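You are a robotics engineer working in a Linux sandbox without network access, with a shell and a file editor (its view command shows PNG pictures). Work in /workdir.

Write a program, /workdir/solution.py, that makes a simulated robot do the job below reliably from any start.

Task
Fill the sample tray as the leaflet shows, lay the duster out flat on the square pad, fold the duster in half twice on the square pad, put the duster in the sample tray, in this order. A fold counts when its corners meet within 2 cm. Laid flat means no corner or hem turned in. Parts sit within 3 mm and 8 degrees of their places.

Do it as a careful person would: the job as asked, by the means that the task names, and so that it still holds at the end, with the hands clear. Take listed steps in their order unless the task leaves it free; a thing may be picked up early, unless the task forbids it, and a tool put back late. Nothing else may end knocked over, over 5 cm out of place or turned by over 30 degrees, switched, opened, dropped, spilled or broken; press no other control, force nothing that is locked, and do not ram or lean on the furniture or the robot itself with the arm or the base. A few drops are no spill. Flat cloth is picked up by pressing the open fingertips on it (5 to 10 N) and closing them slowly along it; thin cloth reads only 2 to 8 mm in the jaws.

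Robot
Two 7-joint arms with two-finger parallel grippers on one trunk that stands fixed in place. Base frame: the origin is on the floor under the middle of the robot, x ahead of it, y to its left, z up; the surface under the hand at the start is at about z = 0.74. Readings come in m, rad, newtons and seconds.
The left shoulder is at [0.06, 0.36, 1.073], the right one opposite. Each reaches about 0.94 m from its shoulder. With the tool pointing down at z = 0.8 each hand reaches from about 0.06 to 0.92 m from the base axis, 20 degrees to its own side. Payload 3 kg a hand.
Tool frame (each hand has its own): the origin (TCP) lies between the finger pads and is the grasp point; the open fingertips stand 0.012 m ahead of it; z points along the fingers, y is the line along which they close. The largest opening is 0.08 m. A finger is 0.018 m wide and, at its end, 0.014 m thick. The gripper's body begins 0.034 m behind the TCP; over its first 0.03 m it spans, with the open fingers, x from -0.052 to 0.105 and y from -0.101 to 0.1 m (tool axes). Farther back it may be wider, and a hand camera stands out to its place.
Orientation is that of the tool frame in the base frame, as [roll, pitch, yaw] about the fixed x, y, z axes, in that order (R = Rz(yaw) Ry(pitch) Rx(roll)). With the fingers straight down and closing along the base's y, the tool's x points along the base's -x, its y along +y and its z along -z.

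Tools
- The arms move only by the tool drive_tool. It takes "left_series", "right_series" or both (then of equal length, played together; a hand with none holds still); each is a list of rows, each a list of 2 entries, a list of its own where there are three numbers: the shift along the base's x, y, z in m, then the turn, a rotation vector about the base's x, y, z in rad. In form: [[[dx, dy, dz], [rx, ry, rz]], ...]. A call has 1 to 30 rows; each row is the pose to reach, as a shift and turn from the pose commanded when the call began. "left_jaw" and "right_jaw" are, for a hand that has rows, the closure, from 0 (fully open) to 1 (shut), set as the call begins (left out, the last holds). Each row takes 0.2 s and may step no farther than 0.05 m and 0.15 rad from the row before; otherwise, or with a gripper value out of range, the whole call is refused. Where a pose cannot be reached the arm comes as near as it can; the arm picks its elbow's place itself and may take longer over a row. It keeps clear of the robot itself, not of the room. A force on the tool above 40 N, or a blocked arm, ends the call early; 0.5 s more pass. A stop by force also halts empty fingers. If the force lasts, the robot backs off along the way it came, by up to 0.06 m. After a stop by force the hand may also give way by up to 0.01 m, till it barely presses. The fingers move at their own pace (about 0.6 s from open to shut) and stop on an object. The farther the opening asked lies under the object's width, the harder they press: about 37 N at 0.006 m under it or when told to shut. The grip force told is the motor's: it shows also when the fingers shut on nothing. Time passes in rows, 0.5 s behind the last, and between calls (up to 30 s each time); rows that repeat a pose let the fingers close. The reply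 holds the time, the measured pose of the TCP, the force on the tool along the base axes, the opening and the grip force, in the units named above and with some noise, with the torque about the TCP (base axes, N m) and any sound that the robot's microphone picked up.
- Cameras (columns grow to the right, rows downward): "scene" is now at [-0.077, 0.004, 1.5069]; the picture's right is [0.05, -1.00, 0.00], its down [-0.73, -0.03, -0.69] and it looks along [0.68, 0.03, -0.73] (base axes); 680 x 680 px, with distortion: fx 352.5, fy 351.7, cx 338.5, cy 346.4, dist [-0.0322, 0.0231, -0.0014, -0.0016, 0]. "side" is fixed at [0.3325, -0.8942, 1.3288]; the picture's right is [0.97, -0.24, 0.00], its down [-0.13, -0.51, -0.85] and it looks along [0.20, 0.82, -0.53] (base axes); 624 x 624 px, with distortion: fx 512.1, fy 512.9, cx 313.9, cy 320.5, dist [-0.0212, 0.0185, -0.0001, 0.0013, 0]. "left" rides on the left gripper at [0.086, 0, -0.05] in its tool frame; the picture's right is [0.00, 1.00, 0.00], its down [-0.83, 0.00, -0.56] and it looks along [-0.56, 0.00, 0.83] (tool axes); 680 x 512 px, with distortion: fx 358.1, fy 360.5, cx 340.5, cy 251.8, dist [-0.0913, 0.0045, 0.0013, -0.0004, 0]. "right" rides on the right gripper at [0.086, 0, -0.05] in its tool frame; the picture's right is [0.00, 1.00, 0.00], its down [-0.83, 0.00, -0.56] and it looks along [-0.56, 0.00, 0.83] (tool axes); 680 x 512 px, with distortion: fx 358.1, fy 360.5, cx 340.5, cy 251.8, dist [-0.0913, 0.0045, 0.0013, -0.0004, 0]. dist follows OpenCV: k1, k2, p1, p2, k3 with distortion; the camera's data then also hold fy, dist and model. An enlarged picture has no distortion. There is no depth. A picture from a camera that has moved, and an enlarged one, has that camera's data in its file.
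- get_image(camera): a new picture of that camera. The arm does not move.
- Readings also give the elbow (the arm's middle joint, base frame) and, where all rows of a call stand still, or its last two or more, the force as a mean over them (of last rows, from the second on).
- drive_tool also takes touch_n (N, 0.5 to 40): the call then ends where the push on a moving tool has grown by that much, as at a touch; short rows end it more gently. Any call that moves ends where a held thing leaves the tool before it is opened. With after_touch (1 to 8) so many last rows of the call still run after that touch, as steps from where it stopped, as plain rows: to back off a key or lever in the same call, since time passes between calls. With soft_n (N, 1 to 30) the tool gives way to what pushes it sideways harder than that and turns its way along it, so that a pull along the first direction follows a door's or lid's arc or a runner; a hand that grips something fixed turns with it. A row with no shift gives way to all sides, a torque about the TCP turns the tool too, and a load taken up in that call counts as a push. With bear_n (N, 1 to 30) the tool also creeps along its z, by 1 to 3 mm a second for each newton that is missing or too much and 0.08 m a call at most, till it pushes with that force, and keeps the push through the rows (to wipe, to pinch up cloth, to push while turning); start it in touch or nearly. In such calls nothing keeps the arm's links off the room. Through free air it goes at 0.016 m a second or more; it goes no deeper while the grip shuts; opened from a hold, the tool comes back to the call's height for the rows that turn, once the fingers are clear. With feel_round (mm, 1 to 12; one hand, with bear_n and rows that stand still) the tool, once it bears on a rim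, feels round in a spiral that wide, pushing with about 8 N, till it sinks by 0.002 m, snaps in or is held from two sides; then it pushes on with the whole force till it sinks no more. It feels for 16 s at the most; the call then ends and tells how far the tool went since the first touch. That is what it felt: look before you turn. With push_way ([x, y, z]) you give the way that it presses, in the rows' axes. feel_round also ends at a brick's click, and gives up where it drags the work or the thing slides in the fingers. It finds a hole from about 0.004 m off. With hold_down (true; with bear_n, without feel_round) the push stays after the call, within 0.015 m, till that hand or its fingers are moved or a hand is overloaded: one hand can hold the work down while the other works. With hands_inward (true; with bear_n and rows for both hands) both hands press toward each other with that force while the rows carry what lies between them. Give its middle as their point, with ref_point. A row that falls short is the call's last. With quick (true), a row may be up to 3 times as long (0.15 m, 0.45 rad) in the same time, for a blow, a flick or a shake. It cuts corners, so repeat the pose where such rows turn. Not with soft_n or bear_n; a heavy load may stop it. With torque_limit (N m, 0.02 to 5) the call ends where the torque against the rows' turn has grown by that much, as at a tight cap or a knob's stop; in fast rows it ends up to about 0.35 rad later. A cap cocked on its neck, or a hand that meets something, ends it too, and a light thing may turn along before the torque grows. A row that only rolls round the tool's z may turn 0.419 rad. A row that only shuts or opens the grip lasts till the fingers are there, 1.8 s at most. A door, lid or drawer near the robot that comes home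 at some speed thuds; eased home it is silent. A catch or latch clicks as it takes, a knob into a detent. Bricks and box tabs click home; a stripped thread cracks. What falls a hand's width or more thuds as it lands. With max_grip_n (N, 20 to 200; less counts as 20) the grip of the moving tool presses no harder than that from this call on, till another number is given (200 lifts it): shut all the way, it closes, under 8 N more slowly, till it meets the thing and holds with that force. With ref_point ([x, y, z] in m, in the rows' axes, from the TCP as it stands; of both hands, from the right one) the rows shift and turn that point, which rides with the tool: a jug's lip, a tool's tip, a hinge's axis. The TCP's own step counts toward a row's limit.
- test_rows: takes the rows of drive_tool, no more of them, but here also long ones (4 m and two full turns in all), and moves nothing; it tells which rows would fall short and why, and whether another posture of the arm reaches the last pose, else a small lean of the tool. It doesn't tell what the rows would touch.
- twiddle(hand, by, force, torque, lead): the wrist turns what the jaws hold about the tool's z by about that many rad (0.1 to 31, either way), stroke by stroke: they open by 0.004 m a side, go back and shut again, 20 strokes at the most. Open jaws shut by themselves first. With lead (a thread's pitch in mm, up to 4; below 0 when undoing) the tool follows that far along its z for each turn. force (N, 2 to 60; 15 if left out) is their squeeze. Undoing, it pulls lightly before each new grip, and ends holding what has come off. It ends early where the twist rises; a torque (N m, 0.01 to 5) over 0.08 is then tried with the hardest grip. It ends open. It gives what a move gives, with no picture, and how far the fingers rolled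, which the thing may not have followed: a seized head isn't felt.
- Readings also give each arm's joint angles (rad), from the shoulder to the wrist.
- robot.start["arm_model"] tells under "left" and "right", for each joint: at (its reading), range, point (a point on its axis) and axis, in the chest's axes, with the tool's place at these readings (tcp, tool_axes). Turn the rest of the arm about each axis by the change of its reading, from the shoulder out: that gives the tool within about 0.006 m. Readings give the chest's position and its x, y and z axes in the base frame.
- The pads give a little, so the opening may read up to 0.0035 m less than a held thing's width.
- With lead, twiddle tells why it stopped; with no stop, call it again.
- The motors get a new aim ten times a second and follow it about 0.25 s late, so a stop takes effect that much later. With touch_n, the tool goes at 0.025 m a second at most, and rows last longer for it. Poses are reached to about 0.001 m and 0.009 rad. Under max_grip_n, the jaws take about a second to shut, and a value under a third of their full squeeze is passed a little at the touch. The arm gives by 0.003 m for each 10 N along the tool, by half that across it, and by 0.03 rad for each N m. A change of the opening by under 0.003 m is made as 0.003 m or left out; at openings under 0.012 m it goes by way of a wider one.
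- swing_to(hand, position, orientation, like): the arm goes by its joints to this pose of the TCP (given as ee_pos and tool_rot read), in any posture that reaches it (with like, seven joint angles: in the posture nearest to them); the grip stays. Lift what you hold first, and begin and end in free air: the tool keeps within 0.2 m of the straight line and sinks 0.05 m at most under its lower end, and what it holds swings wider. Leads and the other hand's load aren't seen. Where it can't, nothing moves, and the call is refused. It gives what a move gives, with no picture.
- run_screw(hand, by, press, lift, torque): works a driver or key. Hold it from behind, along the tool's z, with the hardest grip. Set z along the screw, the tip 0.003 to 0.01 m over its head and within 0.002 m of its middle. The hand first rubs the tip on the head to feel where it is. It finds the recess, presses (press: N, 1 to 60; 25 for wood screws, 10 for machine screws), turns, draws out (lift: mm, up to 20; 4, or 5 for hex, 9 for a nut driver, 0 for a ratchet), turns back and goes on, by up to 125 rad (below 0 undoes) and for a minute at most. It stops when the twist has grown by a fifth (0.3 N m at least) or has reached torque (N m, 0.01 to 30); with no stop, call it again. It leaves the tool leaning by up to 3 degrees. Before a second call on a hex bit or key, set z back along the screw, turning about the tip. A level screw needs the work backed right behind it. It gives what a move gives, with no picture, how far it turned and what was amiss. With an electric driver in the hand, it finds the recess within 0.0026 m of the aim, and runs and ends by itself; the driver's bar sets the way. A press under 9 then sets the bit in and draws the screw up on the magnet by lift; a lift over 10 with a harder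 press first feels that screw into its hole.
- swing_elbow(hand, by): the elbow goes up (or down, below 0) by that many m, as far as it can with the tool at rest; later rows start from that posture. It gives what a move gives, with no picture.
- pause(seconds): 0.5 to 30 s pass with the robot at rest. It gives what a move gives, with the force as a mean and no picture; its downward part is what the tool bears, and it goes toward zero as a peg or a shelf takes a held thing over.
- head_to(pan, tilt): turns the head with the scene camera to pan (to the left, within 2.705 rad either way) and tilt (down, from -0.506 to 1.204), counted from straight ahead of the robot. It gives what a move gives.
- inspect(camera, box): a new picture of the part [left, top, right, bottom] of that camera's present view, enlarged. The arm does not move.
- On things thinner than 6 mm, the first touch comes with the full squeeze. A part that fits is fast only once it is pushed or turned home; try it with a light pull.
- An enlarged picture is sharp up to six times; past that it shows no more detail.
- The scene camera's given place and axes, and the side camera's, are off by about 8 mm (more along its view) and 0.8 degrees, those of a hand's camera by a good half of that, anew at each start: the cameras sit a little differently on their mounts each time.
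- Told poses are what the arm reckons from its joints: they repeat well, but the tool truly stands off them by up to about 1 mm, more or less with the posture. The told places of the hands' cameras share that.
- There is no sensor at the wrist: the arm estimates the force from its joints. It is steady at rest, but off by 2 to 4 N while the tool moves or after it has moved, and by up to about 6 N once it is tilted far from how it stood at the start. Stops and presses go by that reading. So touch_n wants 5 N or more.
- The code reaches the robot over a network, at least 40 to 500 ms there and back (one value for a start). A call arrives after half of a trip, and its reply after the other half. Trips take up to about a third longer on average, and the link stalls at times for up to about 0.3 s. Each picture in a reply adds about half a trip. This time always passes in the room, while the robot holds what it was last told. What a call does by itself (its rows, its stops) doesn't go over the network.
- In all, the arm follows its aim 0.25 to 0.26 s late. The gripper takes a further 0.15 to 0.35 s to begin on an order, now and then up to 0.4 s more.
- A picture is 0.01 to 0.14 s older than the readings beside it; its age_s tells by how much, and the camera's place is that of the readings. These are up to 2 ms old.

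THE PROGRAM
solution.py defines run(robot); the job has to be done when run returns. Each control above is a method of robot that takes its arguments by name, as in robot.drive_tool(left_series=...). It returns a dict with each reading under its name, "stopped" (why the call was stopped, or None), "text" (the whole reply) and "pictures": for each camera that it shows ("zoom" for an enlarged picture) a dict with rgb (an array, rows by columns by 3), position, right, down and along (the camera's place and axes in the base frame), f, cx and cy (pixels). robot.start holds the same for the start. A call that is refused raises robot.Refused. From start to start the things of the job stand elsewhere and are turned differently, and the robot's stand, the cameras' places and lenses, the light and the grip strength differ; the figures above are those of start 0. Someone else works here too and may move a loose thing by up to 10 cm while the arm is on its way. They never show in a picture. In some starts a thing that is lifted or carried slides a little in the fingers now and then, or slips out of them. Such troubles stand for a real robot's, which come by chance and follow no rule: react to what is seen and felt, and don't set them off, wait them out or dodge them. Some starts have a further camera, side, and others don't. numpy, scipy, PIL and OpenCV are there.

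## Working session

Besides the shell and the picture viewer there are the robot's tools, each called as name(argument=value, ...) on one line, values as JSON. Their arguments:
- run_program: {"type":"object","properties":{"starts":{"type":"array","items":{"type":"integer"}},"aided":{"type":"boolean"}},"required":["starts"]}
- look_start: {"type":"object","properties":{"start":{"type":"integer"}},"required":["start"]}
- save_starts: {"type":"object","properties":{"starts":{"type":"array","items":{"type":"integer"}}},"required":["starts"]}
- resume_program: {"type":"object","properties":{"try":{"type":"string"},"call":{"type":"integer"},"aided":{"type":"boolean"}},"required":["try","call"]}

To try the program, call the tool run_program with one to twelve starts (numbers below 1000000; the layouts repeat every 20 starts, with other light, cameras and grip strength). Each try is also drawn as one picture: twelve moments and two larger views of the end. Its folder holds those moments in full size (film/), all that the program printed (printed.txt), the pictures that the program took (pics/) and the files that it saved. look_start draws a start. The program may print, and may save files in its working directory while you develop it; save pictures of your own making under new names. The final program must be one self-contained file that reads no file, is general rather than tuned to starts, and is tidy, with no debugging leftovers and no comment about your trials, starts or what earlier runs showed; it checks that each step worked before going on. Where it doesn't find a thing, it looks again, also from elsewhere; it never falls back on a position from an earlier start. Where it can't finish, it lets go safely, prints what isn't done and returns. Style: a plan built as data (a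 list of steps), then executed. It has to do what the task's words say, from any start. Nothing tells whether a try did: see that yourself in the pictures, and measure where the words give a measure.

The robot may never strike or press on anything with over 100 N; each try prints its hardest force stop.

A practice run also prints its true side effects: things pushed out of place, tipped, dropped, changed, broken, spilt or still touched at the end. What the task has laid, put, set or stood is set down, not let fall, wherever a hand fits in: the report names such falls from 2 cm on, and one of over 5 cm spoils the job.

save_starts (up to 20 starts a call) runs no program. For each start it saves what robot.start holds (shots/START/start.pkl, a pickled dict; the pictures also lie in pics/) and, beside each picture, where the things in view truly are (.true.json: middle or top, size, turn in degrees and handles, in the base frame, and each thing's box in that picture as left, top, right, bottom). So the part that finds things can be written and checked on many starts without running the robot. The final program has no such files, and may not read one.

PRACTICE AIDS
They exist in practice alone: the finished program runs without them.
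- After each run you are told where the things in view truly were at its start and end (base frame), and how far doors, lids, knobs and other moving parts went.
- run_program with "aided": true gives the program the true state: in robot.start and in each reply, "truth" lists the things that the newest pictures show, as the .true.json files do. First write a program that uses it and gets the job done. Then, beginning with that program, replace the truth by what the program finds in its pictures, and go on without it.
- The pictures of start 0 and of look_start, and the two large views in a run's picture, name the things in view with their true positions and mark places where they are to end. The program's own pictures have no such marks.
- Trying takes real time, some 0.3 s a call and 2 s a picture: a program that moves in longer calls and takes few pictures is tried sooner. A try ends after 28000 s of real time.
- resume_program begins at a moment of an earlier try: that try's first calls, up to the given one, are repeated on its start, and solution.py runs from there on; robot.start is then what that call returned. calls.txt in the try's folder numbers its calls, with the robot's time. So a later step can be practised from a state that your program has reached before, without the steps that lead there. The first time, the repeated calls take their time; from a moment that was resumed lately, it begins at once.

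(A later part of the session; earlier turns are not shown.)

```bash
cd /workdir; cat src/e_parts.py src/i_plan.py dev/devlib.py dev/e11.py dev/e12.py
```

```text
# ---------------------------------------------------------------- seeing the parts

# Where the right camera looks for parts: a spot in the tray's frame, from what height and slant, and on which floor.
SEARCH = (
    ((-0.09, -0.28), 0.30, 0.2, TABLE_Z), ((0.12, -0.29), 0.30, 0.3, TABLE_Z), ((0.24, -0.12), 0.33, 0.4, TABLE_Z),
    ((0.28, -0.36), 0.33, 0.5, TABLE_Z), ((-0.1, -0.45), 0.35, 0.2, TABLE_Z), ((0.0, -0.22), 0.25, 0.4, TABLE_Z),
    ((0.2, -0.18), 0.25, 0.4, TABLE_Z), ((-0.1, 0.0), 0.35, 0.2, TABLE_Z), ((0.1, 0.2), 0.35, 0.3, TABLE_Z),
    ((-0.05, 0.0), 0.25, 0.2, TRAY_PLATE_Z), ((0.0, 0.0), 0.25, 0.2, TRAY_FLOOR_Z))


def colour_at(view, place, z, radii):
    """Colour samples on circles round a place."""
    spokes = heading(np.linspace(0, 2 * np.pi, 24, endpoint=False)).T
    return lab(view.sample(at_height(place + np.asarray(radii)[:, None, None] * spokes, z))).reshape(-1, 3)


def colour_name(samples, kind):
    """The colour of a part of this kind that the samples show, or None."""
    light, *tint = np.median(samples, 0)
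    if np.hypot(*tint) > 20:
        off = {part.colour: abs(nearest_angle(np.degrees(bearing(tint)) - HUES[part.colour], 0, 360))
               for part in PARTS if part.kind == kind and part.colour in HUES}
        return min(off, key=off.get) if min(off.values()) < 16 else None
    if kind == LENS or np.hypot(*tint) > 15:
        return None
    if light < 24:
        return "black"
    return "silver" if np.percentile(samples[:, 0], 92) - np.percentile(samples[:, 0], 20) > 0.28 * light else "white"


def see_parts(view, middle, half, floor=TABLE_Z, cell=0.001):
    """The upright parts in a view, each with its place and votes."""
    grid, found = Grid(middle, half, cell), []
    for kind in KINDS:
        z = floor + kind.rim
        points = grid.points(z)
        votes = circle_votes(edge_field(view.sample(points)) * view.shows(points), kind.radius / cell)
        for index in np.argwhere((votes > 0.55) & (votes == ndimage.maximum_filter(votes, 21))):
            place = grid.place(index)
            colour = colour_name(colour_at(view, place, z, kind.radius * 0.75 * np.sqrt(np.linspace(0, 1, 8))), kind)
            found += [(part, place, votes[tuple(index)]) for part in PARTS if (part.kind, part.colour) == (kind, colour)]
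    return [(part, place, votes) for part, place, votes in found
            if not any(distance(place, there) < 0.02 and more > votes for _, there, more in found)]


def floor_at(job, place):
    """The height of what a part stands on at a place."""
    if box_gap(job.tray, TRAY_HALF, place) > 0:
        return TABLE_Z
    in_hole = min(distance(place, placed(part.hole, job.tray)) for part in PARTS) < 0.003
    return TRAY_FLOOR_Z if in_hole or box_gap(bay_frame(job), BAY_HALF, place) < 0 else TRAY_PLATE_Z


def see_loose_parts(job, view, middle, half, floor=TABLE_Z):
    """The parts that stand loose on a floor of this height, each with its place and votes."""
    return [(part, place, votes) for part, place, votes in see_parts(view, middle, half, floor)
            if part not in job.seated and floor_at(job, place) == floor
            and leaflet_gap(job, at_height(place, TABLE_Z)) > 0]


def find_parts(job, wanted=PARTS):
    """Look over the table round the tray, and last over the tray itself, till the wanted parts are found."""
    best = {}
    for count, (spot, height, slant, floor) in enumerate(SEARCH):
        if count >= 3 and all(part in best or part in job.seated for part in wanted):
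            break
        target = placed(spot, job.tray)
        if not travel(job, looking_pose(at_height(target, TABLE_Z), height, 0.0, slant), opening=MAX_OPENING):
            continue
        view = job.body.view("right")
        for part, place, votes in see_loose_parts(job, view, target, 0.3, floor):
            score = votes - distance(place, view.position[:2]) - (floor > TABLE_Z)
            if score > best.get(part, (-9,))[0] and clear_of_fingers(view, at_height(place, floor), 20):
                best[part] = score, place
    job.loose = {part: place for part, (_, place) in best.items()}


# ---------------------------------------------------------------- room for the hand

LIFT = 0.043
Option = namedtuple("Option", "merit pose")


def box_gap(frame, half, points):
    """How far points lie outside a rectangle."""
    return (np.abs(within(frame, points)) - half).max(-1)


def bay_frame(job):
    return np.array([*placed(BAY_MIDDLE, job.tray), job.tray[2]])


def leaflet_gap(job, points):
    """How far points lie off the leaflet and its stand."""
    deep, side = np.moveaxis(within(job.leaflet, points), -1, 0)
    before = ((points[..., 2] - TABLE_Z) * LEAFLET_DEPTH - deep * LEAFLET_HEIGHT) / np.hypot(LEAFLET_DEPTH, LEAFLET_HEIGHT)
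    return np.maximum(before, np.abs(side) - LEAFLET_WIDTH / 2)


def hand_points(opening):
    """Points on the fingers and on the gripper's body, in the tool's frame."""
    fingers = [(x, side * (opening / 2 + share * thick), z)
               for z, thick in ((0.012, 0.014), (0.0, 0.014), (-0.008, 0.016), (-0.02, 0.021))
               for x in (-0.009, 0.0, 0.009) for side in (-1, 1) for share in (0, 1)]
    body = product(np.linspace(-0.052, 0.035, 5), np.linspace(-0.1, 0.1, 11), (-0.034, -0.07, -0.11))
    camera = product((0.06, 0.085, 0.105), (-0.022, 0.0, 0.022), (-0.034, -0.07))
    return np.array([*fingers, *body, *camera])


def clearance(job, pose, opening, handled):
    """The least gap between the hand and the table, the tray, the leaflet and the parts it does not handle."""
    points = pose.position + pose.rotation.apply(hand_points(opening))
    z = points[:, 2]
    standing = [(place, part.kind, floor_at(job, place)) for part, place in job.loose.items() if part != handled]
    standing += [(placed(part.hole, job.tray), part.kind, TRAY_FLOOR_Z) for part in job.seated]
    gaps = [z - TABLE_Z, leaflet_gap(job, points) - 0.005,
            np.maximum(box_gap(job.tray, TRAY_HALF, points), z - TRAY_PLATE_Z + 0.004),
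            np.maximum(np.abs(box_gap(bay_frame(job), BAY_HALF - 0.007, points)) - 0.012, z - TRAY_WALL_Z)]
    gaps += [np.maximum(np.linalg.norm(points[:, :2] - place, axis=1) - kind.radius, z - floor - kind.height)
             for place, kind, floor in standing]
    return float(np.min(gaps))


def holding_poses(job, part, place, opening, most=1.0):
    """For each tilt of the hand, the roomiest pose in reach that holds a part standing at place, with its merit."""
    best, floor, steps = {}, floor_at(job, place), round(most / 0.05)
    for tilt, turn in product(np.arange(-steps, steps + 1) * 0.05, np.radians(np.arange(-180, 181, 15))):
        yaw = job.tray[2] + np.pi / 2 + turn
        pose = Pose(at_height(place, floor + part.kind.grip), yaw, heading(yaw) * tilt)
        if in_reach("right", pose) and in_reach("right", pose.shifted(UP * LIFT)):
            gap = clearance(job, pose, opening, part)
            merit = min(gap, 0.004) - 0.006 * abs(tilt) - 0.0008 * abs(turn)
            if gap > 0 and (tilt not in best or merit > best[tilt].merit):
                best[tilt] = Option(merit, pose)
    return best


def grip_opening(part):
    return 2 * part.kind.radius + 0.012


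def release_opening(part):
    return 2 * part.kind.radius + 0.007


def seating_poses(job, part):
    return holding_poses(job, part, placed(part.hole, job.tray), release_opening(part), 0.4)


def gripping_pose(job, part):
    """The best pose to grip a loose part in, if possible with a tilt that also suits its hole; or None."""
    grips = holding_poses(job, part, job.loose[part], grip_opening(part))
    seats = seating_poses(job, part)
    merits = {tilt: grip.merit + (seats[tilt].merit if tilt in seats else -1) for tilt, grip in grips.items()}
    return grips[max(merits, key=merits.get)].pose if grips else None


def with_tilt(options, tilt):
    return next((option.pose for near, option in options.items() if abs(near - tilt) < 0.025), None)


def off_leaflet(job, pose):
    """The pose, drawn back from the leaflet far enough for the hand to turn."""
    deep, side = within(job.leaflet, pose.position)
    room = 0.17 - max(pose.position[2] - TABLE_Z, 0.06) * LEAFLET_DEPTH / LEAFLET_HEIGHT
    if deep < -room or abs(side) > LEAFLET_WIDTH / 2 + 0.17:
        return []
    return [pose.shifted(at_height(heading(job.leaflet[2]) * -(deep + room), 0.0))]


def travel(job, goal, **options):
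    """Take the right hand to a pose above the things, round the leaflet."""
    start = job.body.pose("right")
    return job.body.move("right", *off_leaflet(job, start), *off_leaflet(job, goal), goal, **options)


# ---------------------------------------------------------------- filling the tray

def tilt_of(pose):
    return float(pose.lean @ heading(pose.yaw))


def holds_part(job, part):
    return abs(job.body.opening("right") - 2 * part.kind.radius) < 0.006


def aim_at_part(job, part):
    """Hover over a loose part; gives the pose to grip it in, as seen from there."""
    kind = part.kind
    for _ in range(5):
        if part not in job.loose:
            find_parts(job, [part])
        pose = gripping_pose(job, part) if part in job.loose else None
        if pose is None:
            raise Trouble("it is out of reach" if part in job.loose else "it is not in sight")
        above = kind.rim + LIFT + TABLE_Z - TRAY_PLATE_Z
        rise(job, ["right"], TABLE_Z + 0.08)
        if not travel(job, pose.shifted(UP * above), opening=MAX_OPENING):
            raise Trouble("the hand cannot get over it")
        view = job.body.view("right")
        floor = floor_at(job, job.loose.pop(part))
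        for seen, place, _ in see_loose_parts(job, view, pose.position, 0.13, floor):
            if seen == part or floor == TABLE_Z and seen in job.loose and distance(place, job.loose[seen]) > 0.01:
                job.loose[seen] = place
        if part in job.loose and distance(job.loose[part], pose.position[:2]) < 0.008:
            place, _ = find_circle(view, job.loose[part], floor + kind.rim, kind.radius, 0.002)
            pose = pose.at(at_height(place, pose.position[2]))
            if clearance(job, pose, grip_opening(part), part) > 0:
                return pose
    raise Trouble("it does not stay where it was seen")


def pick(job, part):
    """Grip a loose part and lift it over the others."""
    body, pose = job.body, aim_at_part(job, part)
    body.move("right", pose.shifted(UP * 0.045), pose.shifted(UP * 0.028), opening=grip_opening(part), step=0.012)
    del job.loose[part]
    if not body.move("right", pose, touch_n=7):
        raise Trouble("something is in the fingers' way")
    body.stay(["right"], opening=0.0)
    if not holds_part(job, part):
        release(job, part)
        raise Trouble("the fingers missed it")
    job.held = part
    body.move("right", pose.shifted(UP * LIFT), step=0.02)
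    return pose


def release(job, part):
    """Open the fingers a little and draw them off the part."""
    job.body.stay(["right"], opening=release_opening(part))
    job.held = None
    job.body.move("right", job.body.pose("right").shifted(UP * LIFT), step=0.02)


def set_down(job, part, tilt):
    """Stand the held part on the table, on the nearest free spot where an upright hand can take it again."""
    here = job.body.pose("right").position[:2]
    spots = Grid(placed((0.0, -0.27), job.tray), np.array([0.12, 0.09]), 0.02).points(0.0).reshape(-1, 3)[:, :2]
    for spot in sorted(spots, key=lambda spot: distance(spot, here)):
        if any(distance(spot, place) < 0.06 for place in job.loose.values()) or \
                not 0.36 < distance(spot, SHOULDER["right"][:2]) < 0.72:
            continue
        pose = with_tilt(holding_poses(job, part, spot, release_opening(part)), tilt)
        if pose and travel(job, pose.shifted(UP * LIFT)):
            job.body.move("right", pose.shifted(UP * -0.002), touch_n=5)
            release(job, part)
            job.loose[part] = spot
            return
    raise Trouble("there is no room to set it down")


def aim_at_hole(job, part, tilt):
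    """Carry the part over its hole; gives the pose to seat it in, as seen from there."""
    pose = with_tilt(seating_poses(job, part), tilt)
    if pose is None or not travel(job, pose.level(TABLE_Z + part.kind.grip + LIFT)):
        raise Trouble("the hand cannot get over its hole")
    if not holds_part(job, part):
        raise Trouble("it slipped from the fingers")
    view = job.body.view("right")
    place, votes = find_circle(view, pose.position[:2], RING_Z, part.kind.ring, 0.006)
    colour = colour_name(colour_at(view, place, RING_Z, [part.kind.ring - 0.0007]), part.kind)
    print('  RING', part.name, (place - pose.position[:2]) * 1000, votes, colour)
    if votes < 0.5:
        raise Trouble("its ring is not in sight")
    return pose.at(at_height(place, pose.position[2]))


def insert(job, part, pose):
    """Lower the part into its hole, feeling for it if it lands on the rim; gives the place where it went in."""
    body = job.body
    body.move("right", pose.shifted(UP * 0.025), pose.shifted(UP * 0.014), step=0.012)
    body.move("right", pose.shifted(UP * -0.002), touch_n=6, step=0.003)
    print('  DEPTH', part.name, (body.pose("right").position - pose.position) * 1000)
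    if body.pose("right").position[2] > pose.position[2] + 0.003:
        body.stay(["right"], 3, bear_n=6, feel_round=5, push_way=[0, 0, -1])
        print('  FELT', part.name, (body.pose("right").position - pose.position) * 1000)
    reached = body.pose("right").position
    if reached[2] > pose.position[2] + 0.004:
        raise Trouble("it does not go into its hole")
    release(job, part)
    return reached[:2]


def seat_part(job, part):
    """Take a part to its hole, by way of a nearer spot if the grip that reaches it does not suit the hole."""
    if part in job.seated:
        return
    tilt = tilt_of(pick(job, part))
    if with_tilt(seating_poses(job, part), tilt) is None:
        set_down(job, part, tilt)
        tilt = tilt_of(pick(job, part))
    reached = insert(job, part, aim_at_hole(job, part, tilt))
    job.seated.add(part)
    place, votes = find_circle(job.body.view("right"), reached, *circle_at_hole(part, job.seated), 0.008)
    off = distance(place, placed(part.hole, job.tray))
    print('  SITS', part.name, (place - placed(part.hole, job.tray)) * 1000, votes)
    if votes < 0.5 or off > 0.0025:
        check_parts(job)


def check_parts(job):
    """See that every part that was put in its hole sits there."""
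    astray = follow_tray(job) & job.seated
    job.seated -= astray
    if astray:
        raise Trouble("not in its hole: " + ", ".join(sorted(part.name for part in astray)))


def free_hand(job):
    """After a mishap with a part: set down what is still held and take a new look at the tray."""
    rise(job, ["right"], TABLE_Z + REFLECTOR.grip + LIFT)
    if job.held and holds_part(job, job.held):
        set_down(job, job.held, tilt_of(job.body.pose("right")))
    job.held = None
    follow_tray(job)
# ---------------------------------------------------------------- the plan

# recover: what frees the hands after a mishap; back_to: the action to take up again then, if not the step's own.
Step = namedtuple("Step", "name action recover back_to tries", defaults=(None, None, 3))

PLAN = [
    Step("find the tray, the pad and the leaflet", find_furniture),
    Step("measure the tray", measure_tray, back_to=find_furniture),
    Step("measure the leaflet", measure_leaflet, back_to=find_furniture),
    Step("find the parts", find_parts),
    *[Step(f"seat the {part.name}", partial(seat_part, part=part), free_hand, find_parts, 4) for part in PARTS],
    Step("check the filled tray", check_parts, back_to=find_parts),
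    Step("measure the pad", measure_pad, find_furniture),
    Step("lay the duster flat on the pad", lay_flat, lay_aside),
    Step("fold the duster in half", fold_once, lay_aside, lay_flat, 5),
    Step("fold the duster in half again", fold_twice, lay_aside, lay_flat, 5),
    Step("put the duster in the tray", stow, lay_aside, lay_flat),
    Step("settle the duster in the tray", settle, lay_aside, lay_flat),
]


def worked(name, action, job):
    """Carry out an action; tells whether it worked."""
    try:
        action(job)
    except Trouble as trouble:
        print(f"Could not {name}: {trouble}.")
        return False
    return True


def execute(plan, job):
    """Work through a plan, going back after a mishap; gives the steps that remain undone."""
    failures, index = Counter(), 0
    while index < len(plan):
        step = plan[index]
        print('STEP', step.name, job.body.robot.n)
        if worked(step.name, step.action, job):
            index += 1
            continue
        failures[step.name] += 1
        if step.recover:
            worked("recover from that", step.recover, job)
        if failures[step.name] == step.tries:
            break
        index = [other.action for other in plan].index(step.back_to or step.action)
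    return plan[index:]


def run(robot):
    job = Job(robot)
    undone = execute(PLAN, job)
    worked("clear the hands", lambda job: park(job, *HANDS), job)
    print("Not done: " + "; ".join(step.name for step in undone) + "." if undone else "The job is done.")

# ======================= development only =======================
import os, pickle, time, traceback
_print = print
_log = []; _T0=time.time(); CAP=2700; SKIP=False
def print(*a):
    s = ' '.join(str(x) for x in a)
    with open('log.txt', 'a') as f: f.write(s + '\n')
np.set_printoptions(precision=4, suppress=True, linewidth=200)
_KNOWN = ('clock','left_','right_','chest','head pan','left joints','right joints','taken')
class Spy:
    def __init__(s, robot):
        s._r = robot; s.start = robot.start; s.Refused = robot.Refused; s.n = 0; s.truth = robot.start.get('truth'); s.last=dict(robot.start); s.npic=0
    def __getattr__(s, name):
        f = getattr(s._r, name)
        def g(**k):
            if time.time()-_T0>CAP: raise SystemError('real time cap')
            try: r = f(**k)
            except s.Refused as e:
                print('   REFUSED', name, e); raise
            s.n += 1
            s.last.update({a:b for a,b in r.items() if a!='pictures'})
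            if r.get('truth'): s.truth = r['truth']
            extra = [l.split('; the commanded')[0] for l in r['text'].split('\n') if not l.startswith(_KNOWN) and 'times; it has' not in l and 'stops so far' not in l]
            hs = [h for h in HANDS if h + '_series' in k]
            opts = {a: (round(b,3) if isinstance(b,float) else b) for a, b in k.items() if 'series' not in a}
            line = f"   [{s.n}] t={s.last['clock']} {name} {opts}"
            if name != 'test_rows':
                for h in hs: line += f" {h[0].upper()}x{len(k[h+'_series'])} {r[h+'_ee_pos']} F{r[h+'_wrist_force']} o={r[h+'_opening']}/{r[h+'_finger_force']}"
            for c, p in r.get('pictures', {}).items():
                pickle.dump(dict(p, rgb=cv2.imencode('.png', p['rgb'])[1], cam=k.get('camera'), truth=s.truth), open(f'p{s.n:03d}.pkl', 'wb'))
            print(line, *extra)
            return r
        return g
    def thing(s, name, key=None):
        for t in s.truth or []:
            if t['name'] == name and (key is None or key in t): return t
    def cloth(s, tag=''):
        t = s.thing('duster')
        if t:
            c = np.array(t['own_corners'])
            print('  TRUE', tag, 'open', t['lies_open'], 'top', t['top_z'], 'z', [int(round((q[2]-0.74)*1000)) for q in c], 'd', [int(round(1000*distance(c[i], c[j]))) for i, j in ((0,1),(1,2),(2,3),(3,0),(0,2),(1,3))], f'h{1000*max(distance(a[:2],b[:2]) for a in c for b in c):.0f}', t['own_corners'])
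        return t
    def seen(s, shape):
        if shape: print(f'  SHAPE [{s.n}] t={s.last["clock"]:.0f} {shape.spread:.3f}', 'size', (shape.half*2000).round().astype(int), 'sides', (shape.sides*1000).round().astype(int), 'clean', [round(t.clean, 1) for t in shape.tips], f'n{shape.notch*1000:.0f}', shape.frame.round(3))
        s.cloth()
def dev(fn):
    def run(robot):
        t0 = time.time()
        try: fn(Spy(robot))
        except Exception:
            print(traceback.format_exc()); _print('EXC', traceback.format_exc()[-300:])
        print('real', time.time() - t0)
    return run

def variant(options):
    for i in range(99):
        try: os.mkdir(f'/tmp/var/{i}'); break
        except FileExistsError: pass
    print('NOTE variant', i, options[i % len(options)], os.getcwd(), time.strftime('%T')); return options[i % len(options)]
@dev
def run(robot):
    job=Job(robot); undone=execute(PLAN[:16],job); print('NOTE undone',[s.name for s in undone]); park(job,*HANDS)
def corners(job,cam,idx):
    for i in idx:
        job.body.close_up(cam,at_height(job.duster.tips[i].place,0.75),0.045); print('  ZOOM',job.body.robot.n,i)
def hooked(step):
    def act(job):
        try: step.action(job)
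        finally:
            if step.action is measure_pad: print('frames',job.tray,job.pad,job.leaflet,job.body.camera_error)
        if step.action is fold_once: corners(job,'left',(1,2))
        if step.action is fold_twice: corners(job,'left',(2,))
        if step.action is settle: corners(job,'right',(2,))
    return act
@dev
def run(robot):
    job=Job(robot); acts={s.action:hooked(s) for s in PLAN}
    plan=[s._replace(action=acts[s.action],back_to=acts.get(s.back_to)) for s in PLAN]
    if SKIP: plan=[s for s in plan if 'seat' not in s.name and 'parts' not in s.name]
    undone=execute(plan,job); print('NOTE undone',[s.name for s in undone]); park(job,*HANDS)
```

```bash
cd /workdir; cat src/f_shape.py src/g_cloth.py
```

```text
# ---------------------------------------------------------------- seeing the duster

DUSTER_SIDE = 0.267
DUSTER_HUE = np.radians(54)
CLOTH_Z = TABLE_Z + 0.004
FINGERS_ROW, FINGERS_GAP = 0.70, (0.30, 0.68)
Corner = namedtuple("Corner", "place inward clean index")


def is_orange(view, points):
    """Which of a grid of points show the duster's colour."""
    colour = lab(cv2.GaussianBlur(view.sample(points), (0, 0), 0.8))
    chroma = (colour[..., 1] + 1j * colour[..., 2]) * np.exp(-1j * DUSTER_HUE)
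    return (chroma.real - 2 * np.abs(chroma.imag) > 15) & view.shows(points)


def orange_patch(view, grid, z):
    """The largest patch of the duster's colour on a grid, holes filled."""
    mask = is_orange(view, grid.points(z))
    labels, count = ndimage.label(ndimage.binary_opening(ndimage.binary_closing(mask), iterations=2))
    if count == 0:
        return mask & False
    return ndimage.binary_fill_holes(labels == 1 + np.argmax(np.bincount(labels.ravel())[1:]))


def clear_of_fingers(view, points, margin=6):
    """Which points a hand's camera shows beside its own open fingers."""
    column, row = np.moveaxis(view.project(points) / view.size, -1, 0)
    return view.shows(points, margin) & ((row < FINGERS_ROW) | ((column > FINGERS_GAP[0]) & (column < FINGERS_GAP[1])))


class Shape:
    """The duster's outline seen from above: points anticlockwise, a step apart.

    The tips are in the order near right, far right, far left, near left; the sides right, far, left, near.
    """

    STEP = 0.002

    def __init__(self, mask, grid):
        self.spread = float(mask.sum()) * (grid.cell / DUSTER_SIDE) ** 2
        self.middle = grid.place(np.argwhere(mask).mean(0))
        contour = max(cv2.findContours(np.uint8(mask), cv2.RETR_EXTERNAL, cv2.CHAIN_APPROX_NONE)[0], key=len)
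        points = grid.place(ndimage.gaussian_filter1d(contour[:, 0, ::-1].astype(float), 1.5, axis=0, mode="wrap"))
        if cv2.contourArea(np.float32(points), oriented=True) < 0:
            points = points[::-1]
        points = np.vstack([points, points[:1]])
        run = np.r_[0, np.cumsum(np.linalg.norm(np.diff(points, axis=0), axis=1))]
        even = np.arange(0, run[-1], self.STEP)
        self.points = np.column_stack([np.interp(even, run, points[:, i]) for i in range(2)])
        self.corners = self._corners()
        self.frame, self.half = self._rectangle()
        self.tips = [self._tip(placed(way, (0, 0, self.frame[2]))) for way in SQUARE]
        self.sides = np.array([distance(self.tips[i].place, self.tips[(i + 1) % 4].place) for i in range(4)])
        self.notch = max(-self.depth(point) for point in outline(np.array([tip.place for tip in self.tips]), 20)[0])

    def _rectangle(self):
        """The frame and the half sizes of the smallest rectangle round the outline."""
        middle, _, degrees = cv2.minAreaRect(np.float32(self.points))
        frame = np.array([*middle, nearest_angle(np.radians(degrees), 0, np.pi / 2)])
        return frame, np.abs(within(frame, self.points)).max(0)

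    def _tip(self, way):
        """The corner that lies farthest out in a direction."""
        index = int(np.argmax(self.points @ way))
        near = [corner for corner in self.corners if distance(corner.place, self.points[index]) < 0.008]
        return near[0] if near else Corner(self.points[index], -unit(way), 0.0, index)

    def depth(self, place):
        """How far a place lies inside the outline."""
        return cv2.pointPolygonTest(np.float32(self.points * 1000), (place[0] * 1000, place[1] * 1000), True) / 1000

    def edge_at(self, place, inward):
        """Where a line through a place enters the outline."""
        aside = np.abs((self.points - place) @ normal(inward))
        near = self.points[aside < 0.009]
        depth = (near - place) @ inward
        return place + inward * np.median(depth[depth < depth.min() + 0.02]) if len(near) else place

    def stretch(self, index, first, last):
        """The outline's points from first to last m on from an index (back, if below 0)."""
        steps = np.arange(round(abs(first) / self.STEP), round(abs(last) / self.STEP) + 1) * int(np.sign(last))
        return self.points[(index + steps) % len(self.points)]

    def inward(self, index):
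        return normal(unit(self.stretch(index, 0, 0.012)[-1] - self.stretch(index, 0, -0.012)[-1]))

    def _corners(self):
        """The outline's tips; clean is 1 for a sharp right angle between straight sides."""
        ahead, behind = ((np.roll(self.points, k, 0) - self.points) @ [1, 1j] for k in (-12, 12))
        angle = np.angle(behind / ahead) % (2 * np.pi)
        corners = []
        for index in np.flatnonzero((angle < 2.3) & (angle == ndimage.minimum_filter1d(angle, 21, mode="wrap"))):
            sides = [self.stretch(index, 0.008, way * 0.045) for way in (1, -1)]
            lines = [(side.mean(0), unit(side[len(side) // 2:].mean(0) - side[:len(side) // 2].mean(0)))
                     for side in sides]
            wobble = max(np.std(side @ normal(line[1])) for side, line in zip(sides, lines))
            blunt = distance(crossing(*lines), self.points[index])
            askew = np.arcsin(np.clip(lines[0][1] @ lines[1][1], -1, 1))
            clean = np.exp(-(askew / 0.35) ** 2 - (blunt / 0.008) ** 2 - (wobble / 0.0025) ** 2)
            place = crossing(*lines) if blunt < 0.006 else self.points[index]
            corners.append(Corner(place, unit(lines[0][1] + lines[1][1]), float(clean), int(index)))
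        return corners

    def straight_from(self, corner, way, slack=0.012):
        """The far end of the straight stretch of outline that leaves a corner."""
        side = self.stretch(corner.index, 0, way * 1.1 * DUSTER_SIDE) - corner.place
        reach = np.linalg.norm(side, axis=1)
        first = heading(bearing(corner.inward) - way * np.pi / 4)
        good = [i for i in range(10, len(side)) if reach[i] < DUSTER_SIDE + 0.01 and unit(side[i]) @ first > 0.9
                and np.abs(side[:i] @ normal(unit(side[i]))).max() < slack]
        return corner.place + side[max(good, key=lambda i: reach[i], default=10)]


def duster_shape(view, near, half=0.36, z=CLOTH_Z, cell=0.001):
    grid = Grid(near, half, cell)
    mask = orange_patch(view, grid, z)
    return Shape(mask, grid) if mask.sum() * cell ** 2 > 0.0012 else None


def spot_duster(job):
    """Where the duster lies, roughly, by the head's camera."""
    park(job, *HANDS)
    for pan in (0.0, 0.45, -0.45):
        job.body.call("head_to", pan=pan, tilt=0.87)
        shape = duster_shape(job.body.view("scene"), WORK_MIDDLE + [0, 0.2], WORK_HALF, cell=0.003)
        if shape and shape.spread > 0.08:
            return shape.middle
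    raise Trouble("the duster is not in sight")


def clings(job, hand):
    """Whether the duster hangs on a fingertip of the open, raised hand."""
    view, pose = job.body.view(hand), job.body.pose(hand)
    round_tip = Grid((0.0, 0.045), 0.014, 0.002).points(FINGERTIP + 0.003)
    share = max(is_orange(view, pose.position + (round_tip * [1, side, 1]) @ pose.rotation.as_matrix().T).mean()
                for side in (1, -1))
    if share > 0.03: print('  NOTE clings', hand, share)
    return share > 0.25


def clear_hands(job):
    """Raise the hands from the duster, and shake it off low over the table if it clings to a finger."""
    body = job.body
    hands = [hand for hand in HANDS if body.pose(hand).position[2] < TABLE_Z + 0.12]
    rise(job, hands, TABLE_Z + 0.07)
    for _ in range(3):
        if not hands:
            return
        raised = {hand: Pose(at_height(body.pose(hand).position, TABLE_Z + 0.28), body.pose(hand).yaw) for hand in hands}
        body.drive({hand: [pose] for hand, pose in raised.items()}, opening=MAX_OPENING)
        hands = [hand for hand in hands if clings(job, hand)]
        for hand in hands:
            body.move(hand, raised[hand].level(TABLE_Z + 0.17))
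            body.call("drive_tool", quick=True,
                      **{hand + "_series": [[[0, 0, dip], [0, 0, 0]] for dip in (-0.07, 0) * 3 + (0,)]})


def look_at_duster(job, near):
    """The duster's whole outline, seen from above by the left camera."""
    clear_hands(job)
    for attempt in range(5):
        yaw = -np.pi / 2 + 0.5 * (attempt % 2)
        pose = looking_pose(at_height(near + heading(yaw) * 0.07, TABLE_Z), 0.45, yaw, 0.15)
        aside = Pose([max(job.pad[0] - 0.08, 0.42), min(job.pad[1], near[1]) - 0.42, 0.95], np.pi / 2)
        if job.body.drive({"left": [pose], "right": [aside]}, opening=MAX_OPENING):
            view = job.body.view("left")
            shape = duster_shape(view, near)
            if shape and shape.spread > 0.08:
                if clear_of_fingers(view, at_height(shape.points, CLOTH_Z)).all():
                    job.duster = shape
                    job.body.robot.seen(shape)
                    return shape
                near = shape.frame[:2]
                continue
        near = spot_duster(job)
    raise Trouble("the duster cannot be seen whole")


# ---------------------------------------------------------------- handling the duster

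PRESS_Z = TABLE_Z + 0.020
HOVER_Z = TABLE_Z + 0.060
X, Y = np.eye(2)

# inset: from the cloth's edge to the middle between the fingers; least: the opening that shows a good hold.
Pinch = namedtuple("Pinch", "opening inset force least")
HEAP_PINCH = Pinch(opening=0.035, inset=0.014, force=8, least=0.0008)
EDGE_PINCH = Pinch(opening=0.032, inset=0.009, force=7, least=0.0008)

# length: of the cloth under the hands; travel: of the hands as they come down; low, lean: how they end.
Landing = namedtuple("Landing", "length travel low lean")
SHEET_LANDING = Landing(length=0.256, travel=0.31, low=0.033, lean=0.38)
SPREAD_LANDING = Landing(length=0.23, travel=0.27, low=0.033, lean=0.3)


def home(job):
    """The frame in which the duster is to lie: on the pad, a little toward where both hands work best."""
    return np.array([*placed((np.clip(0.55 - job.pad[0], -0.018, 0.018), 0.0), job.pad), job.pad[2]])


def workable(job, hand, pose, opening):
    """The pose, tilted into reach with the fingertips level; None if it is out of reach or close to other things."""
    pose = eased(hand, pose, heading(pose.yaw), most=0.4)
    if pose is None or clearance(job, pose, opening, None) <= 0:
        return None
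    off_walls = max(box_gap(job.tray, TRAY_HALF, pose.position), -box_gap(bay_frame(job), BAY_HALF, pose.position))
    return pose if off_walls > 0.025 + opening / 2 else None


def one_hand(hand, place, closing, like=None):
    """A pose at place whose fingers close along a direction."""
    like = easy_yaw(hand, place) if like is None else like
    return Pose(at_height(place, PRESS_Z), nearest_angle(bearing(closing) + np.pi / 2, like, np.pi))


def in_line(middle, along, span, z=PRESS_Z):
    """Poses for both hands, back to back and span apart along a direction that runs from the right to the left one."""
    yaw = nearest_angle(bearing(along), np.pi / 2)
    return {hand: Pose(at_height(middle + along * OUTWARD[hand] * span / 2, z), yaw - np.pi * (hand == "left"))
            for hand in HANDS}


def by_hand(stations):
    return {hand: [station[hand] for station in stations] for hand in stations[0]}


def hand_span(job):
    return distance(*(job.body.pose(hand).position for hand in HANDS))


def holds(job, hand, least=0.0008):
    return least < job.body.opening(hand) < 0.02


def press(job, poses, opening, force, slant=None):
    """Bring the fingertips down on the cloth; with slant, they stroke onto it along that shift (one for each hand)."""
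    slant = slant or dict.fromkeys(poses, np.zeros(2))
    stations = [{hand: pose.shifted(at_height(-slant[hand] * back, high)) for hand, pose in poses.items()}
                for back, high in ((1.0, 0.045), (1.0, 0.012), (0.3, 0.004), (0.0, 0.0))]
    rise(job, poses, HOVER_Z)
    if not (job.body.drive(by_hand(stations[:1]), opening=opening) and job.body.drive(by_hand(stations[1:]), step=0.017)):
        raise Trouble("the hands cannot get down to the duster")
    job.body.stay(poses, 7, bear_n=force)


def pinch(job, poses, how):
    """Press the open fingertips on the cloth and close them slowly along it."""
    body, poses = job.body, {hand: workable(job, hand, pose, how.opening) for hand, pose in poses.items()}
    if not all(poses.values()):
        raise Trouble("the duster cannot be pinched where it lies")
    press(job, poses, how.opening, how.force)
    body.stay(poses, 3, opening=0.0, bear_n=how.force)
    body.drive({hand: [body.pose(hand).shifted(UP * 0.012)] for hand in poses}, step=0.006, opening=0.0)
    if not all(holds(job, hand, how.least) for hand in poses):
        raise Trouble("the pinch did not take the cloth")


def carry(job, stations, step=0.03, settle=0):
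    """Move the hands that hold the cloth."""
    if not job.body.drive(by_hand(stations), step=step, settle=settle):
        raise Trouble("the duster slipped or the hands were stopped")
    if not all(holds(job, hand) for hand in stations[0]):
        raise Trouble("the duster slipped")


def land(job, lifted, ends, way, how):
    """Lift the cloth till it hangs, then draw it out along a direction, shallow at first so that no hem turns under."""
    def station(part, high):
        return {hand: Pose(at_height(pose.position[:2] + way * how.travel * (part - 1), TABLE_Z + high),
                           pose.yaw, way * how.lean * max(part, 0)) for hand, pose in ends.items()}

    carry(job, [lifted, station(-0.05, how.length + 0.025)], settle=3)
    carry(job, [station(part, how.length - (how.length - how.low) * part ** 2) for part in np.linspace(0, 1, 9)], 0.025)


def drag(job, ends, force=4):
    """Move the hands that press on the cloth."""
    job.body.drive({hand: [pose.level(job.body.pose(hand).position[2])] for hand, pose in ends.items()},
                   step=0.015, bear_n=force)
    rise(job, ends, HOVER_Z)


def let_go(job, hands, opening=0.035):
    job.body.stay(hands, 2, opening=opening)
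    rise(job, hands, HOVER_Z + 0.01)


def lay_aside(job):
    """After a mishap: lower what is still held onto the pad and let go."""
    holding = [hand for hand in HANDS if holds(job, hand)]
    routes = {hand: [job.body.pose(hand)] for hand in holding}
    if len(holding) == 1 and routes[holding[0]][0].position[2] > HOVER_Z:
        pose = routes[holding[0]][0]
        park(job, *set(HANDS) - set(holding))
        routes[holding[0]] = [pose.at(at_height(job.pad + [0, 0.03, 0], pose.position[2]))]
    if holding:
        job.body.drive({hand: poses + [poses[-1].level(min(poses[-1].position[2], TABLE_Z + 0.04))]
                        for hand, poses in routes.items()}, step=0.03)
        let_go(job, holding)
    rise(job, HANDS, HOVER_Z)


# ---------------------------------------------------------------- opening the duster out

def hem_spots(shape):
    """Indices into the outline that are likely to lie on a hem, a little way from a corner; the likeliest first."""
    options = []
    for corner, way in product(shape.corners, (1, -1)):
        straight = distance(shape.straight_from(corner, way, 0.006), corner.place)
        along = np.clip(straight - 0.015, 0.045, 0.075)
        worth = corner.clean + 4 * min(straight, 0.09) - (straight > DUSTER_SIDE)
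        options.append((-worth, int(corner.index + way * along / shape.STEP) % len(shape.points)))
    return [index for _, index in sorted(options)] + list(range(0, len(shape.points), 20))


def fetch(job, shape):
    """Bring the duster back to the pad from on the tray or beyond it."""
    spots = sorted(Grid(shape.middle, 0.15, 0.02).points(0.0).reshape(-1, 3)[:, :2], key=shape.depth, reverse=True)
    poses = (one_hand("right", spot, X).shifted(UP * 0.01) for spot in spots if shape.depth(spot) > 0.01)
    pose = next((pose for pose in poses if workable(job, "right", pose, HEAP_PINCH.opening)), None)
    if pose is None:
        raise Trouble("the duster is out of reach")
    park(job, "left")
    pinch(job, {"right": pose}, HEAP_PINCH)
    carry(job, [{"right": pose.level(TABLE_Z + 0.32)}])
    lay_aside(job)


def lift_and_trail(job, shape, attempt):
    """Hang the duster from the left hand and lay it down in a trail, whose tip is a corner."""
    poses = [one_hand("left", shape.points[i] + shape.inward(i) * HEAP_PINCH.inset, shape.inward(i))
             for i in hem_spots(shape)]
    poses = [pose for pose in poses if workable(job, "left", pose, HEAP_PINCH.opening)]
    if not poses:
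        raise Trouble("the duster is out of reach")
    pose = poses[attempt // 2 % min(3, len(poses))]
    pinch(job, {"left": pose}, HEAP_PINCH)
    far_left = max(job.pad[1] - 0.1, 0.0)
    x, y = np.clip(job.pad[0] - 0.05, 0.43, 0.52 - 0.3 * far_left), job.pad[1] - 0.25 * far_left
    yaw = nearest_angle(-np.pi / 2, pose.yaw)
    carry(job, [{"left": station} for station in (
        Pose(at_height((pose.position[:2] + shape.middle) / 2, TABLE_Z + 0.21), pose.yaw),
        Pose(at_height(shape.middle, TABLE_Z + 0.41), pose.yaw), Pose([x, y - 0.09, TABLE_Z + 0.41], yaw))],
        step=0.04, settle=3)
    carry(job, [{"left": Pose([x, y + aside, TABLE_Z + high], yaw)}
                for aside, high in ((-0.08, 0.35), (0.03, 0.29), (0.26, 0.07), (0.32, 0.045))])


def spread_across(job):
    """Take the trail's tip too, stretch the duster between the hands and lay it down so that a hem faces the robot."""
    held = job.body.pose("left").position[:2]
    view = look_from(job, "right", looking_pose(at_height(held - [0, 0.27], TABLE_Z), 0.30, np.pi / 2, 0.35))
    shape = duster_shape(view, held - [0, 0.2], 0.25)
    if shape is None:
        raise Trouble("the duster's trail is not in sight")
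    tip = shape.points[np.argmax(np.linalg.norm(shape.points - held, axis=1))]
    inward = unit(shape.points[np.linalg.norm(shape.points - tip, axis=1) < 0.04].mean(0) - tip)
    poses = [one_hand("right", tip + inward * 0.018, closing, np.pi / 2) for closing in (normal(inward), X)]
    pose = next((pose for pose in poses if workable(job, "right", pose, HEAP_PINCH.opening)), poses[0])
    pinch(job, {"right": pose}, HEAP_PINCH)
    way, end = heading(-0.4), np.array([max(job.pad[0] + 0.04, 0.62), job.pad[1] + 0.05])
    start, span = end - way * SPREAD_LANDING.travel, max(distance(held, pose.position[:2]) - 0.02, 0.16)
    carry(job, [{hand: job.body.pose(hand).level(TABLE_Z + 0.13) for hand in HANDS},
                in_line(start, normal(way), span, TABLE_Z + 0.26)])
    job.body.drive(by_hand([in_line(start, normal(way), 0.40, TABLE_Z + 0.26)]), step=0.005, touch_n=5)
    span = hand_span(job) - 0.008
    land(job, in_line(start, normal(way), span, TABLE_Z + 0.26), in_line(end, normal(way), span), way, SPREAD_LANDING)
    let_go(job, HANDS)
    return end - way * 0.09


def best_edge(job, shape):
    """Poses for pinching the straight edge that is most likely a whole hem, and its inward way; or None."""
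    options = []
    for corner, way, turn in product(shape.corners, (1, -1), (1, -1)):
        end = shape.straight_from(corner, way)
        length, along = distance(end, corner.place), unit(end - corner.place)
        partners = [other.clean for other in shape.corners if distance(other.place, end) < 0.02]
        is_hem = corner.clean > 0.25 and length > 0.17 or partners and 0.23 < length < DUSTER_SIDE + 0.005
        inward = normal(along) * way
        poses = in_line((corner.place + end) / 2 + inward * EDGE_PINCH.inset, along * turn, length - 0.028)
        if is_hem and along[1] * turn > (0.5 if length < 0.24 else 0.25) and \
                all(workable(job, hand, pose, EDGE_PINCH.opening) for hand, pose in poses.items()):
            worth = length + 0.1 * (corner.clean + max(partners, default=0)) + 0.03 * along[1] * turn
            options.append((worth, poses, inward))
    return max(options, key=lambda option: option[0])[1:] if options else None


def lay_out(job, poses, inward):
    """Lift the duster by an edge and draw it down onto the pad, the other side up, which undoes the pinch's crease."""
    pinch(job, poses, EDGE_PINCH)
    right, left = (poses[hand].position[:2] for hand in ("right", "left"))
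    along, span, travel = unit(left - right), distance(left, right), SHEET_LANDING.travel
    way = X * np.sign(inward @ -normal(along))
    start = np.clip(home(job)[:2] + way * (0.125 - travel), [0.31, -np.inf], [0.82, np.inf])
    land(job, in_line((left + right) / 2 + inward * 0.05, along, span, TABLE_Z + 0.2),
         in_line(start + way * travel, Y, span), way, SHEET_LANDING)
    let_go(job, HANDS)


# ---------------------------------------------------------------- smoothing the duster

def inside(shape, spot, depth=0.016):
    """A spot of the shape's frame, drawn toward the middle till it lies on the cloth."""
    return next((spot * part for part in np.arange(1, 0.3, -0.03)
                 if shape.depth(placed(spot * part, shape.frame)) > depth), spot * 0.3)


def comb(job, shape, goal):
    """Draw the duster forward or back by its two leading corners, which unrolls what is turned under behind."""
    way = np.sign(goal[0] - shape.frame[0]) or 1.0
    short = DUSTER_SIDE / 2 - shape.half
    spots = {hand: inside(shape, (shape.half - 0.024) * [way, OUTWARD[hand]]) for hand in HANDS}
    starts = {hand: Pose(at_height(placed(spot, shape.frame), PRESS_Z), -OUTWARD[hand] * np.pi / 2 + shape.frame[2])
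              for hand, spot in spots.items()}
    wider = np.clip(short[1], 0.0, 0.010) + 0.001
    ends = {hand: Pose(at_height(placed(spot + [way * short[0], OUTWARD[hand] * wider], goal), PRESS_Z),
                       -OUTWARD[hand] * np.pi / 2 + goal[2]) for hand, spot in spots.items()}
    if min(box_gap(job.tray, TRAY_HALF, pose.position) for pose in starts.values()) < 0.03:
        raise Trouble("the duster lies too close to the tray")
    press(job, starts, 0.0, 4, {hand: np.array([way * 0.035, OUTWARD[hand] * 0.02]) for hand in HANDS})
    drag(job, ends)


def draw_sideways(job, shape, goal):
    """Draw the duster left or right by its leading edge."""
    way = np.sign(goal[1] - shape.frame[1]) or 1.0
    spot = Y * way * (shape.half[1] - 0.03)
    start = Pose(at_height(placed(spot, shape.frame), PRESS_Z), shape.frame[2] - np.pi / 2)
    end = Pose(at_height(placed(Y * way * (DUSTER_SIDE / 2 - 0.03), goal), PRESS_Z), goal[2] - np.pi / 2)
    if box_gap(job.tray, TRAY_HALF, start.position) < 0.03:
        raise Trouble("the duster lies too close to the tray")
    press(job, {"left": start}, MAX_OPENING, 5)
    drag(job, {"left": end}, 5)


def brush(job, shape, axis):
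    """Sweep the fingertips outward over two opposite edges, just above the cloth, which turns hems out."""
    for way, share in product((1, -1), (1, -1)):
        out = placed(axis * way, (0, 0, shape.frame[2]))
        edge = placed(axis * way * shape.half + normal(axis) * share * (shape.half @ np.abs(normal(axis)) - 0.062), shape.frame)
        start, end = (one_hand("left", edge + out * ahead, normal(out), -0.8) for ahead in (-0.06, 0.03))
        end = eased("left", end, heading(end.yaw), 0.4)
        if end and clearance(job, end, MAX_OPENING, None) > 0.002:
            start = end.at(start.position)
            job.body.move("left", start.level(HOVER_Z), opening=MAX_OPENING)
            job.body.move("left", start, end, end.level(HOVER_Z), step=0.02)


def iron_corners(job, shape):
    """Stroke each blunt corner outward, just above the cloth, and press its crease flat."""
    for way, tip in zip(SQUARE, shape.tips):
        corner, out = placed(way * shape.half, shape.frame), unit(placed(way, (0, 0, shape.frame[2])))
        end = eased("left", one_hand("left", corner - out * 0.012, out))
        if tip.clean < 0.55 and end and workable(job, "left", end, 0.0):
            start = end.at(at_height(corner - out * (0.045 + 2 * max(0.0, -shape.depth(corner))), PRESS_Z + 0.003))
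            press(job, {"left": start}, 0.0, 4)
            z = job.body.pose("left").position[2] + 0.003
            job.body.move("left", start.level(z), end.level(z), step=0.01)
            job.body.stay(["left"], 7, bear_n=10)
            job.body.move("left", end.shifted(at_height(out * 0.004, 0.045)))


def comb_lengthwise(job, shape):
    comb(job, shape, home(job) + [0.07 if job.pad[0] < 0.57 else -0.065, 0, 0])


def comb_sideways(job, shape):
    draw_sideways(job, shape, home(job) + [0, 0.07, 0])


def brush_lengthwise(job, shape):
    brush(job, shape, X)


def brush_sideways(job, shape):
    brush(job, shape, Y)


def is_flat(shape):
    """Whether the outline is the whole square, with sharp corners and straight hems."""
    return (shape.spread > 0.955 and shape.sides.min() > DUSTER_SIDE - 0.011 and shape.notch < 0.011
            and min(tip.clean for tip in shape.tips) > 0.35)


def is_squarish(shape):
    return shape.spread > 0.8 and shape.spread * DUSTER_SIDE ** 2 > 0.88 * 4 * shape.half.prod()


def on_pad(job, shape):
    return box_gap(job.pad, PAD_HALF, shape.points).max() < -0.003


def next_smoothing(shape, done):
    """The smoothing move that this shape calls for, the least tried one first."""
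    short = shape.sides < DUSTER_SIDE - 0.009
    lengthwise, sideways = short[[0, 2]].any() or not short.any(), short[[1, 3]].any() or not short.any()
    blunt = min(tip.clean for tip in shape.tips) < 0.45 and shape.spread > 0.92
    moves = [move for move, wanted in ((iron_corners, blunt), (comb_lengthwise, lengthwise), (comb_sideways, sideways),
                                       (brush_lengthwise, lengthwise), (brush_sideways, sideways)) if wanted]
    return min(moves, key=done.count)


def lay_flat(job):
    """Open the duster out and smooth it till it lies flat on the pad."""
    near, smoothed, layings, trails = spot_duster(job), [], 0, 0
    for _ in range(45):
        shape = look_at_duster(job, near)
        near, off = job.pad[:2], shape.frame - home(job)
        if is_flat(shape) and on_pad(job, shape):
            return
        try:
            if within(job.tray, shape.middle)[1] < TRAY_HALF[1] + 0.02:
                fetch(job, shape)
            elif is_squarish(shape) and abs(off[1]) > max(abs(off[0]), 0.03):
                draw_sideways(job, shape, home(job))
            elif is_squarish(shape) and (is_flat(shape) or abs(off[0]) > 0.04):
                comb(job, shape, home(job))
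            elif is_squarish(shape) and len(smoothed) < 5:
                smoothed.append(next_smoothing(shape, smoothed))
                print('  DO', smoothed[-1].__name__)
                smoothed[-1](job, shape)
            elif layings < (4 if shape.spread > 0.62 else 1) and (edge := best_edge(job, shape)):
                smoothed, layings = [], layings + 1
                print('  DO lay')
                lay_out(job, *edge)
            else:
                smoothed, layings, trails = [], 0, trails + 1
                print('  DO trail')
                lift_and_trail(job, shape, trails - 1)
                near = spread_across(job)
        except Trouble as trouble:
            print("Laying the duster out:", trouble)
            lay_aside(job)
    raise Trouble("it will not lie flat")
```

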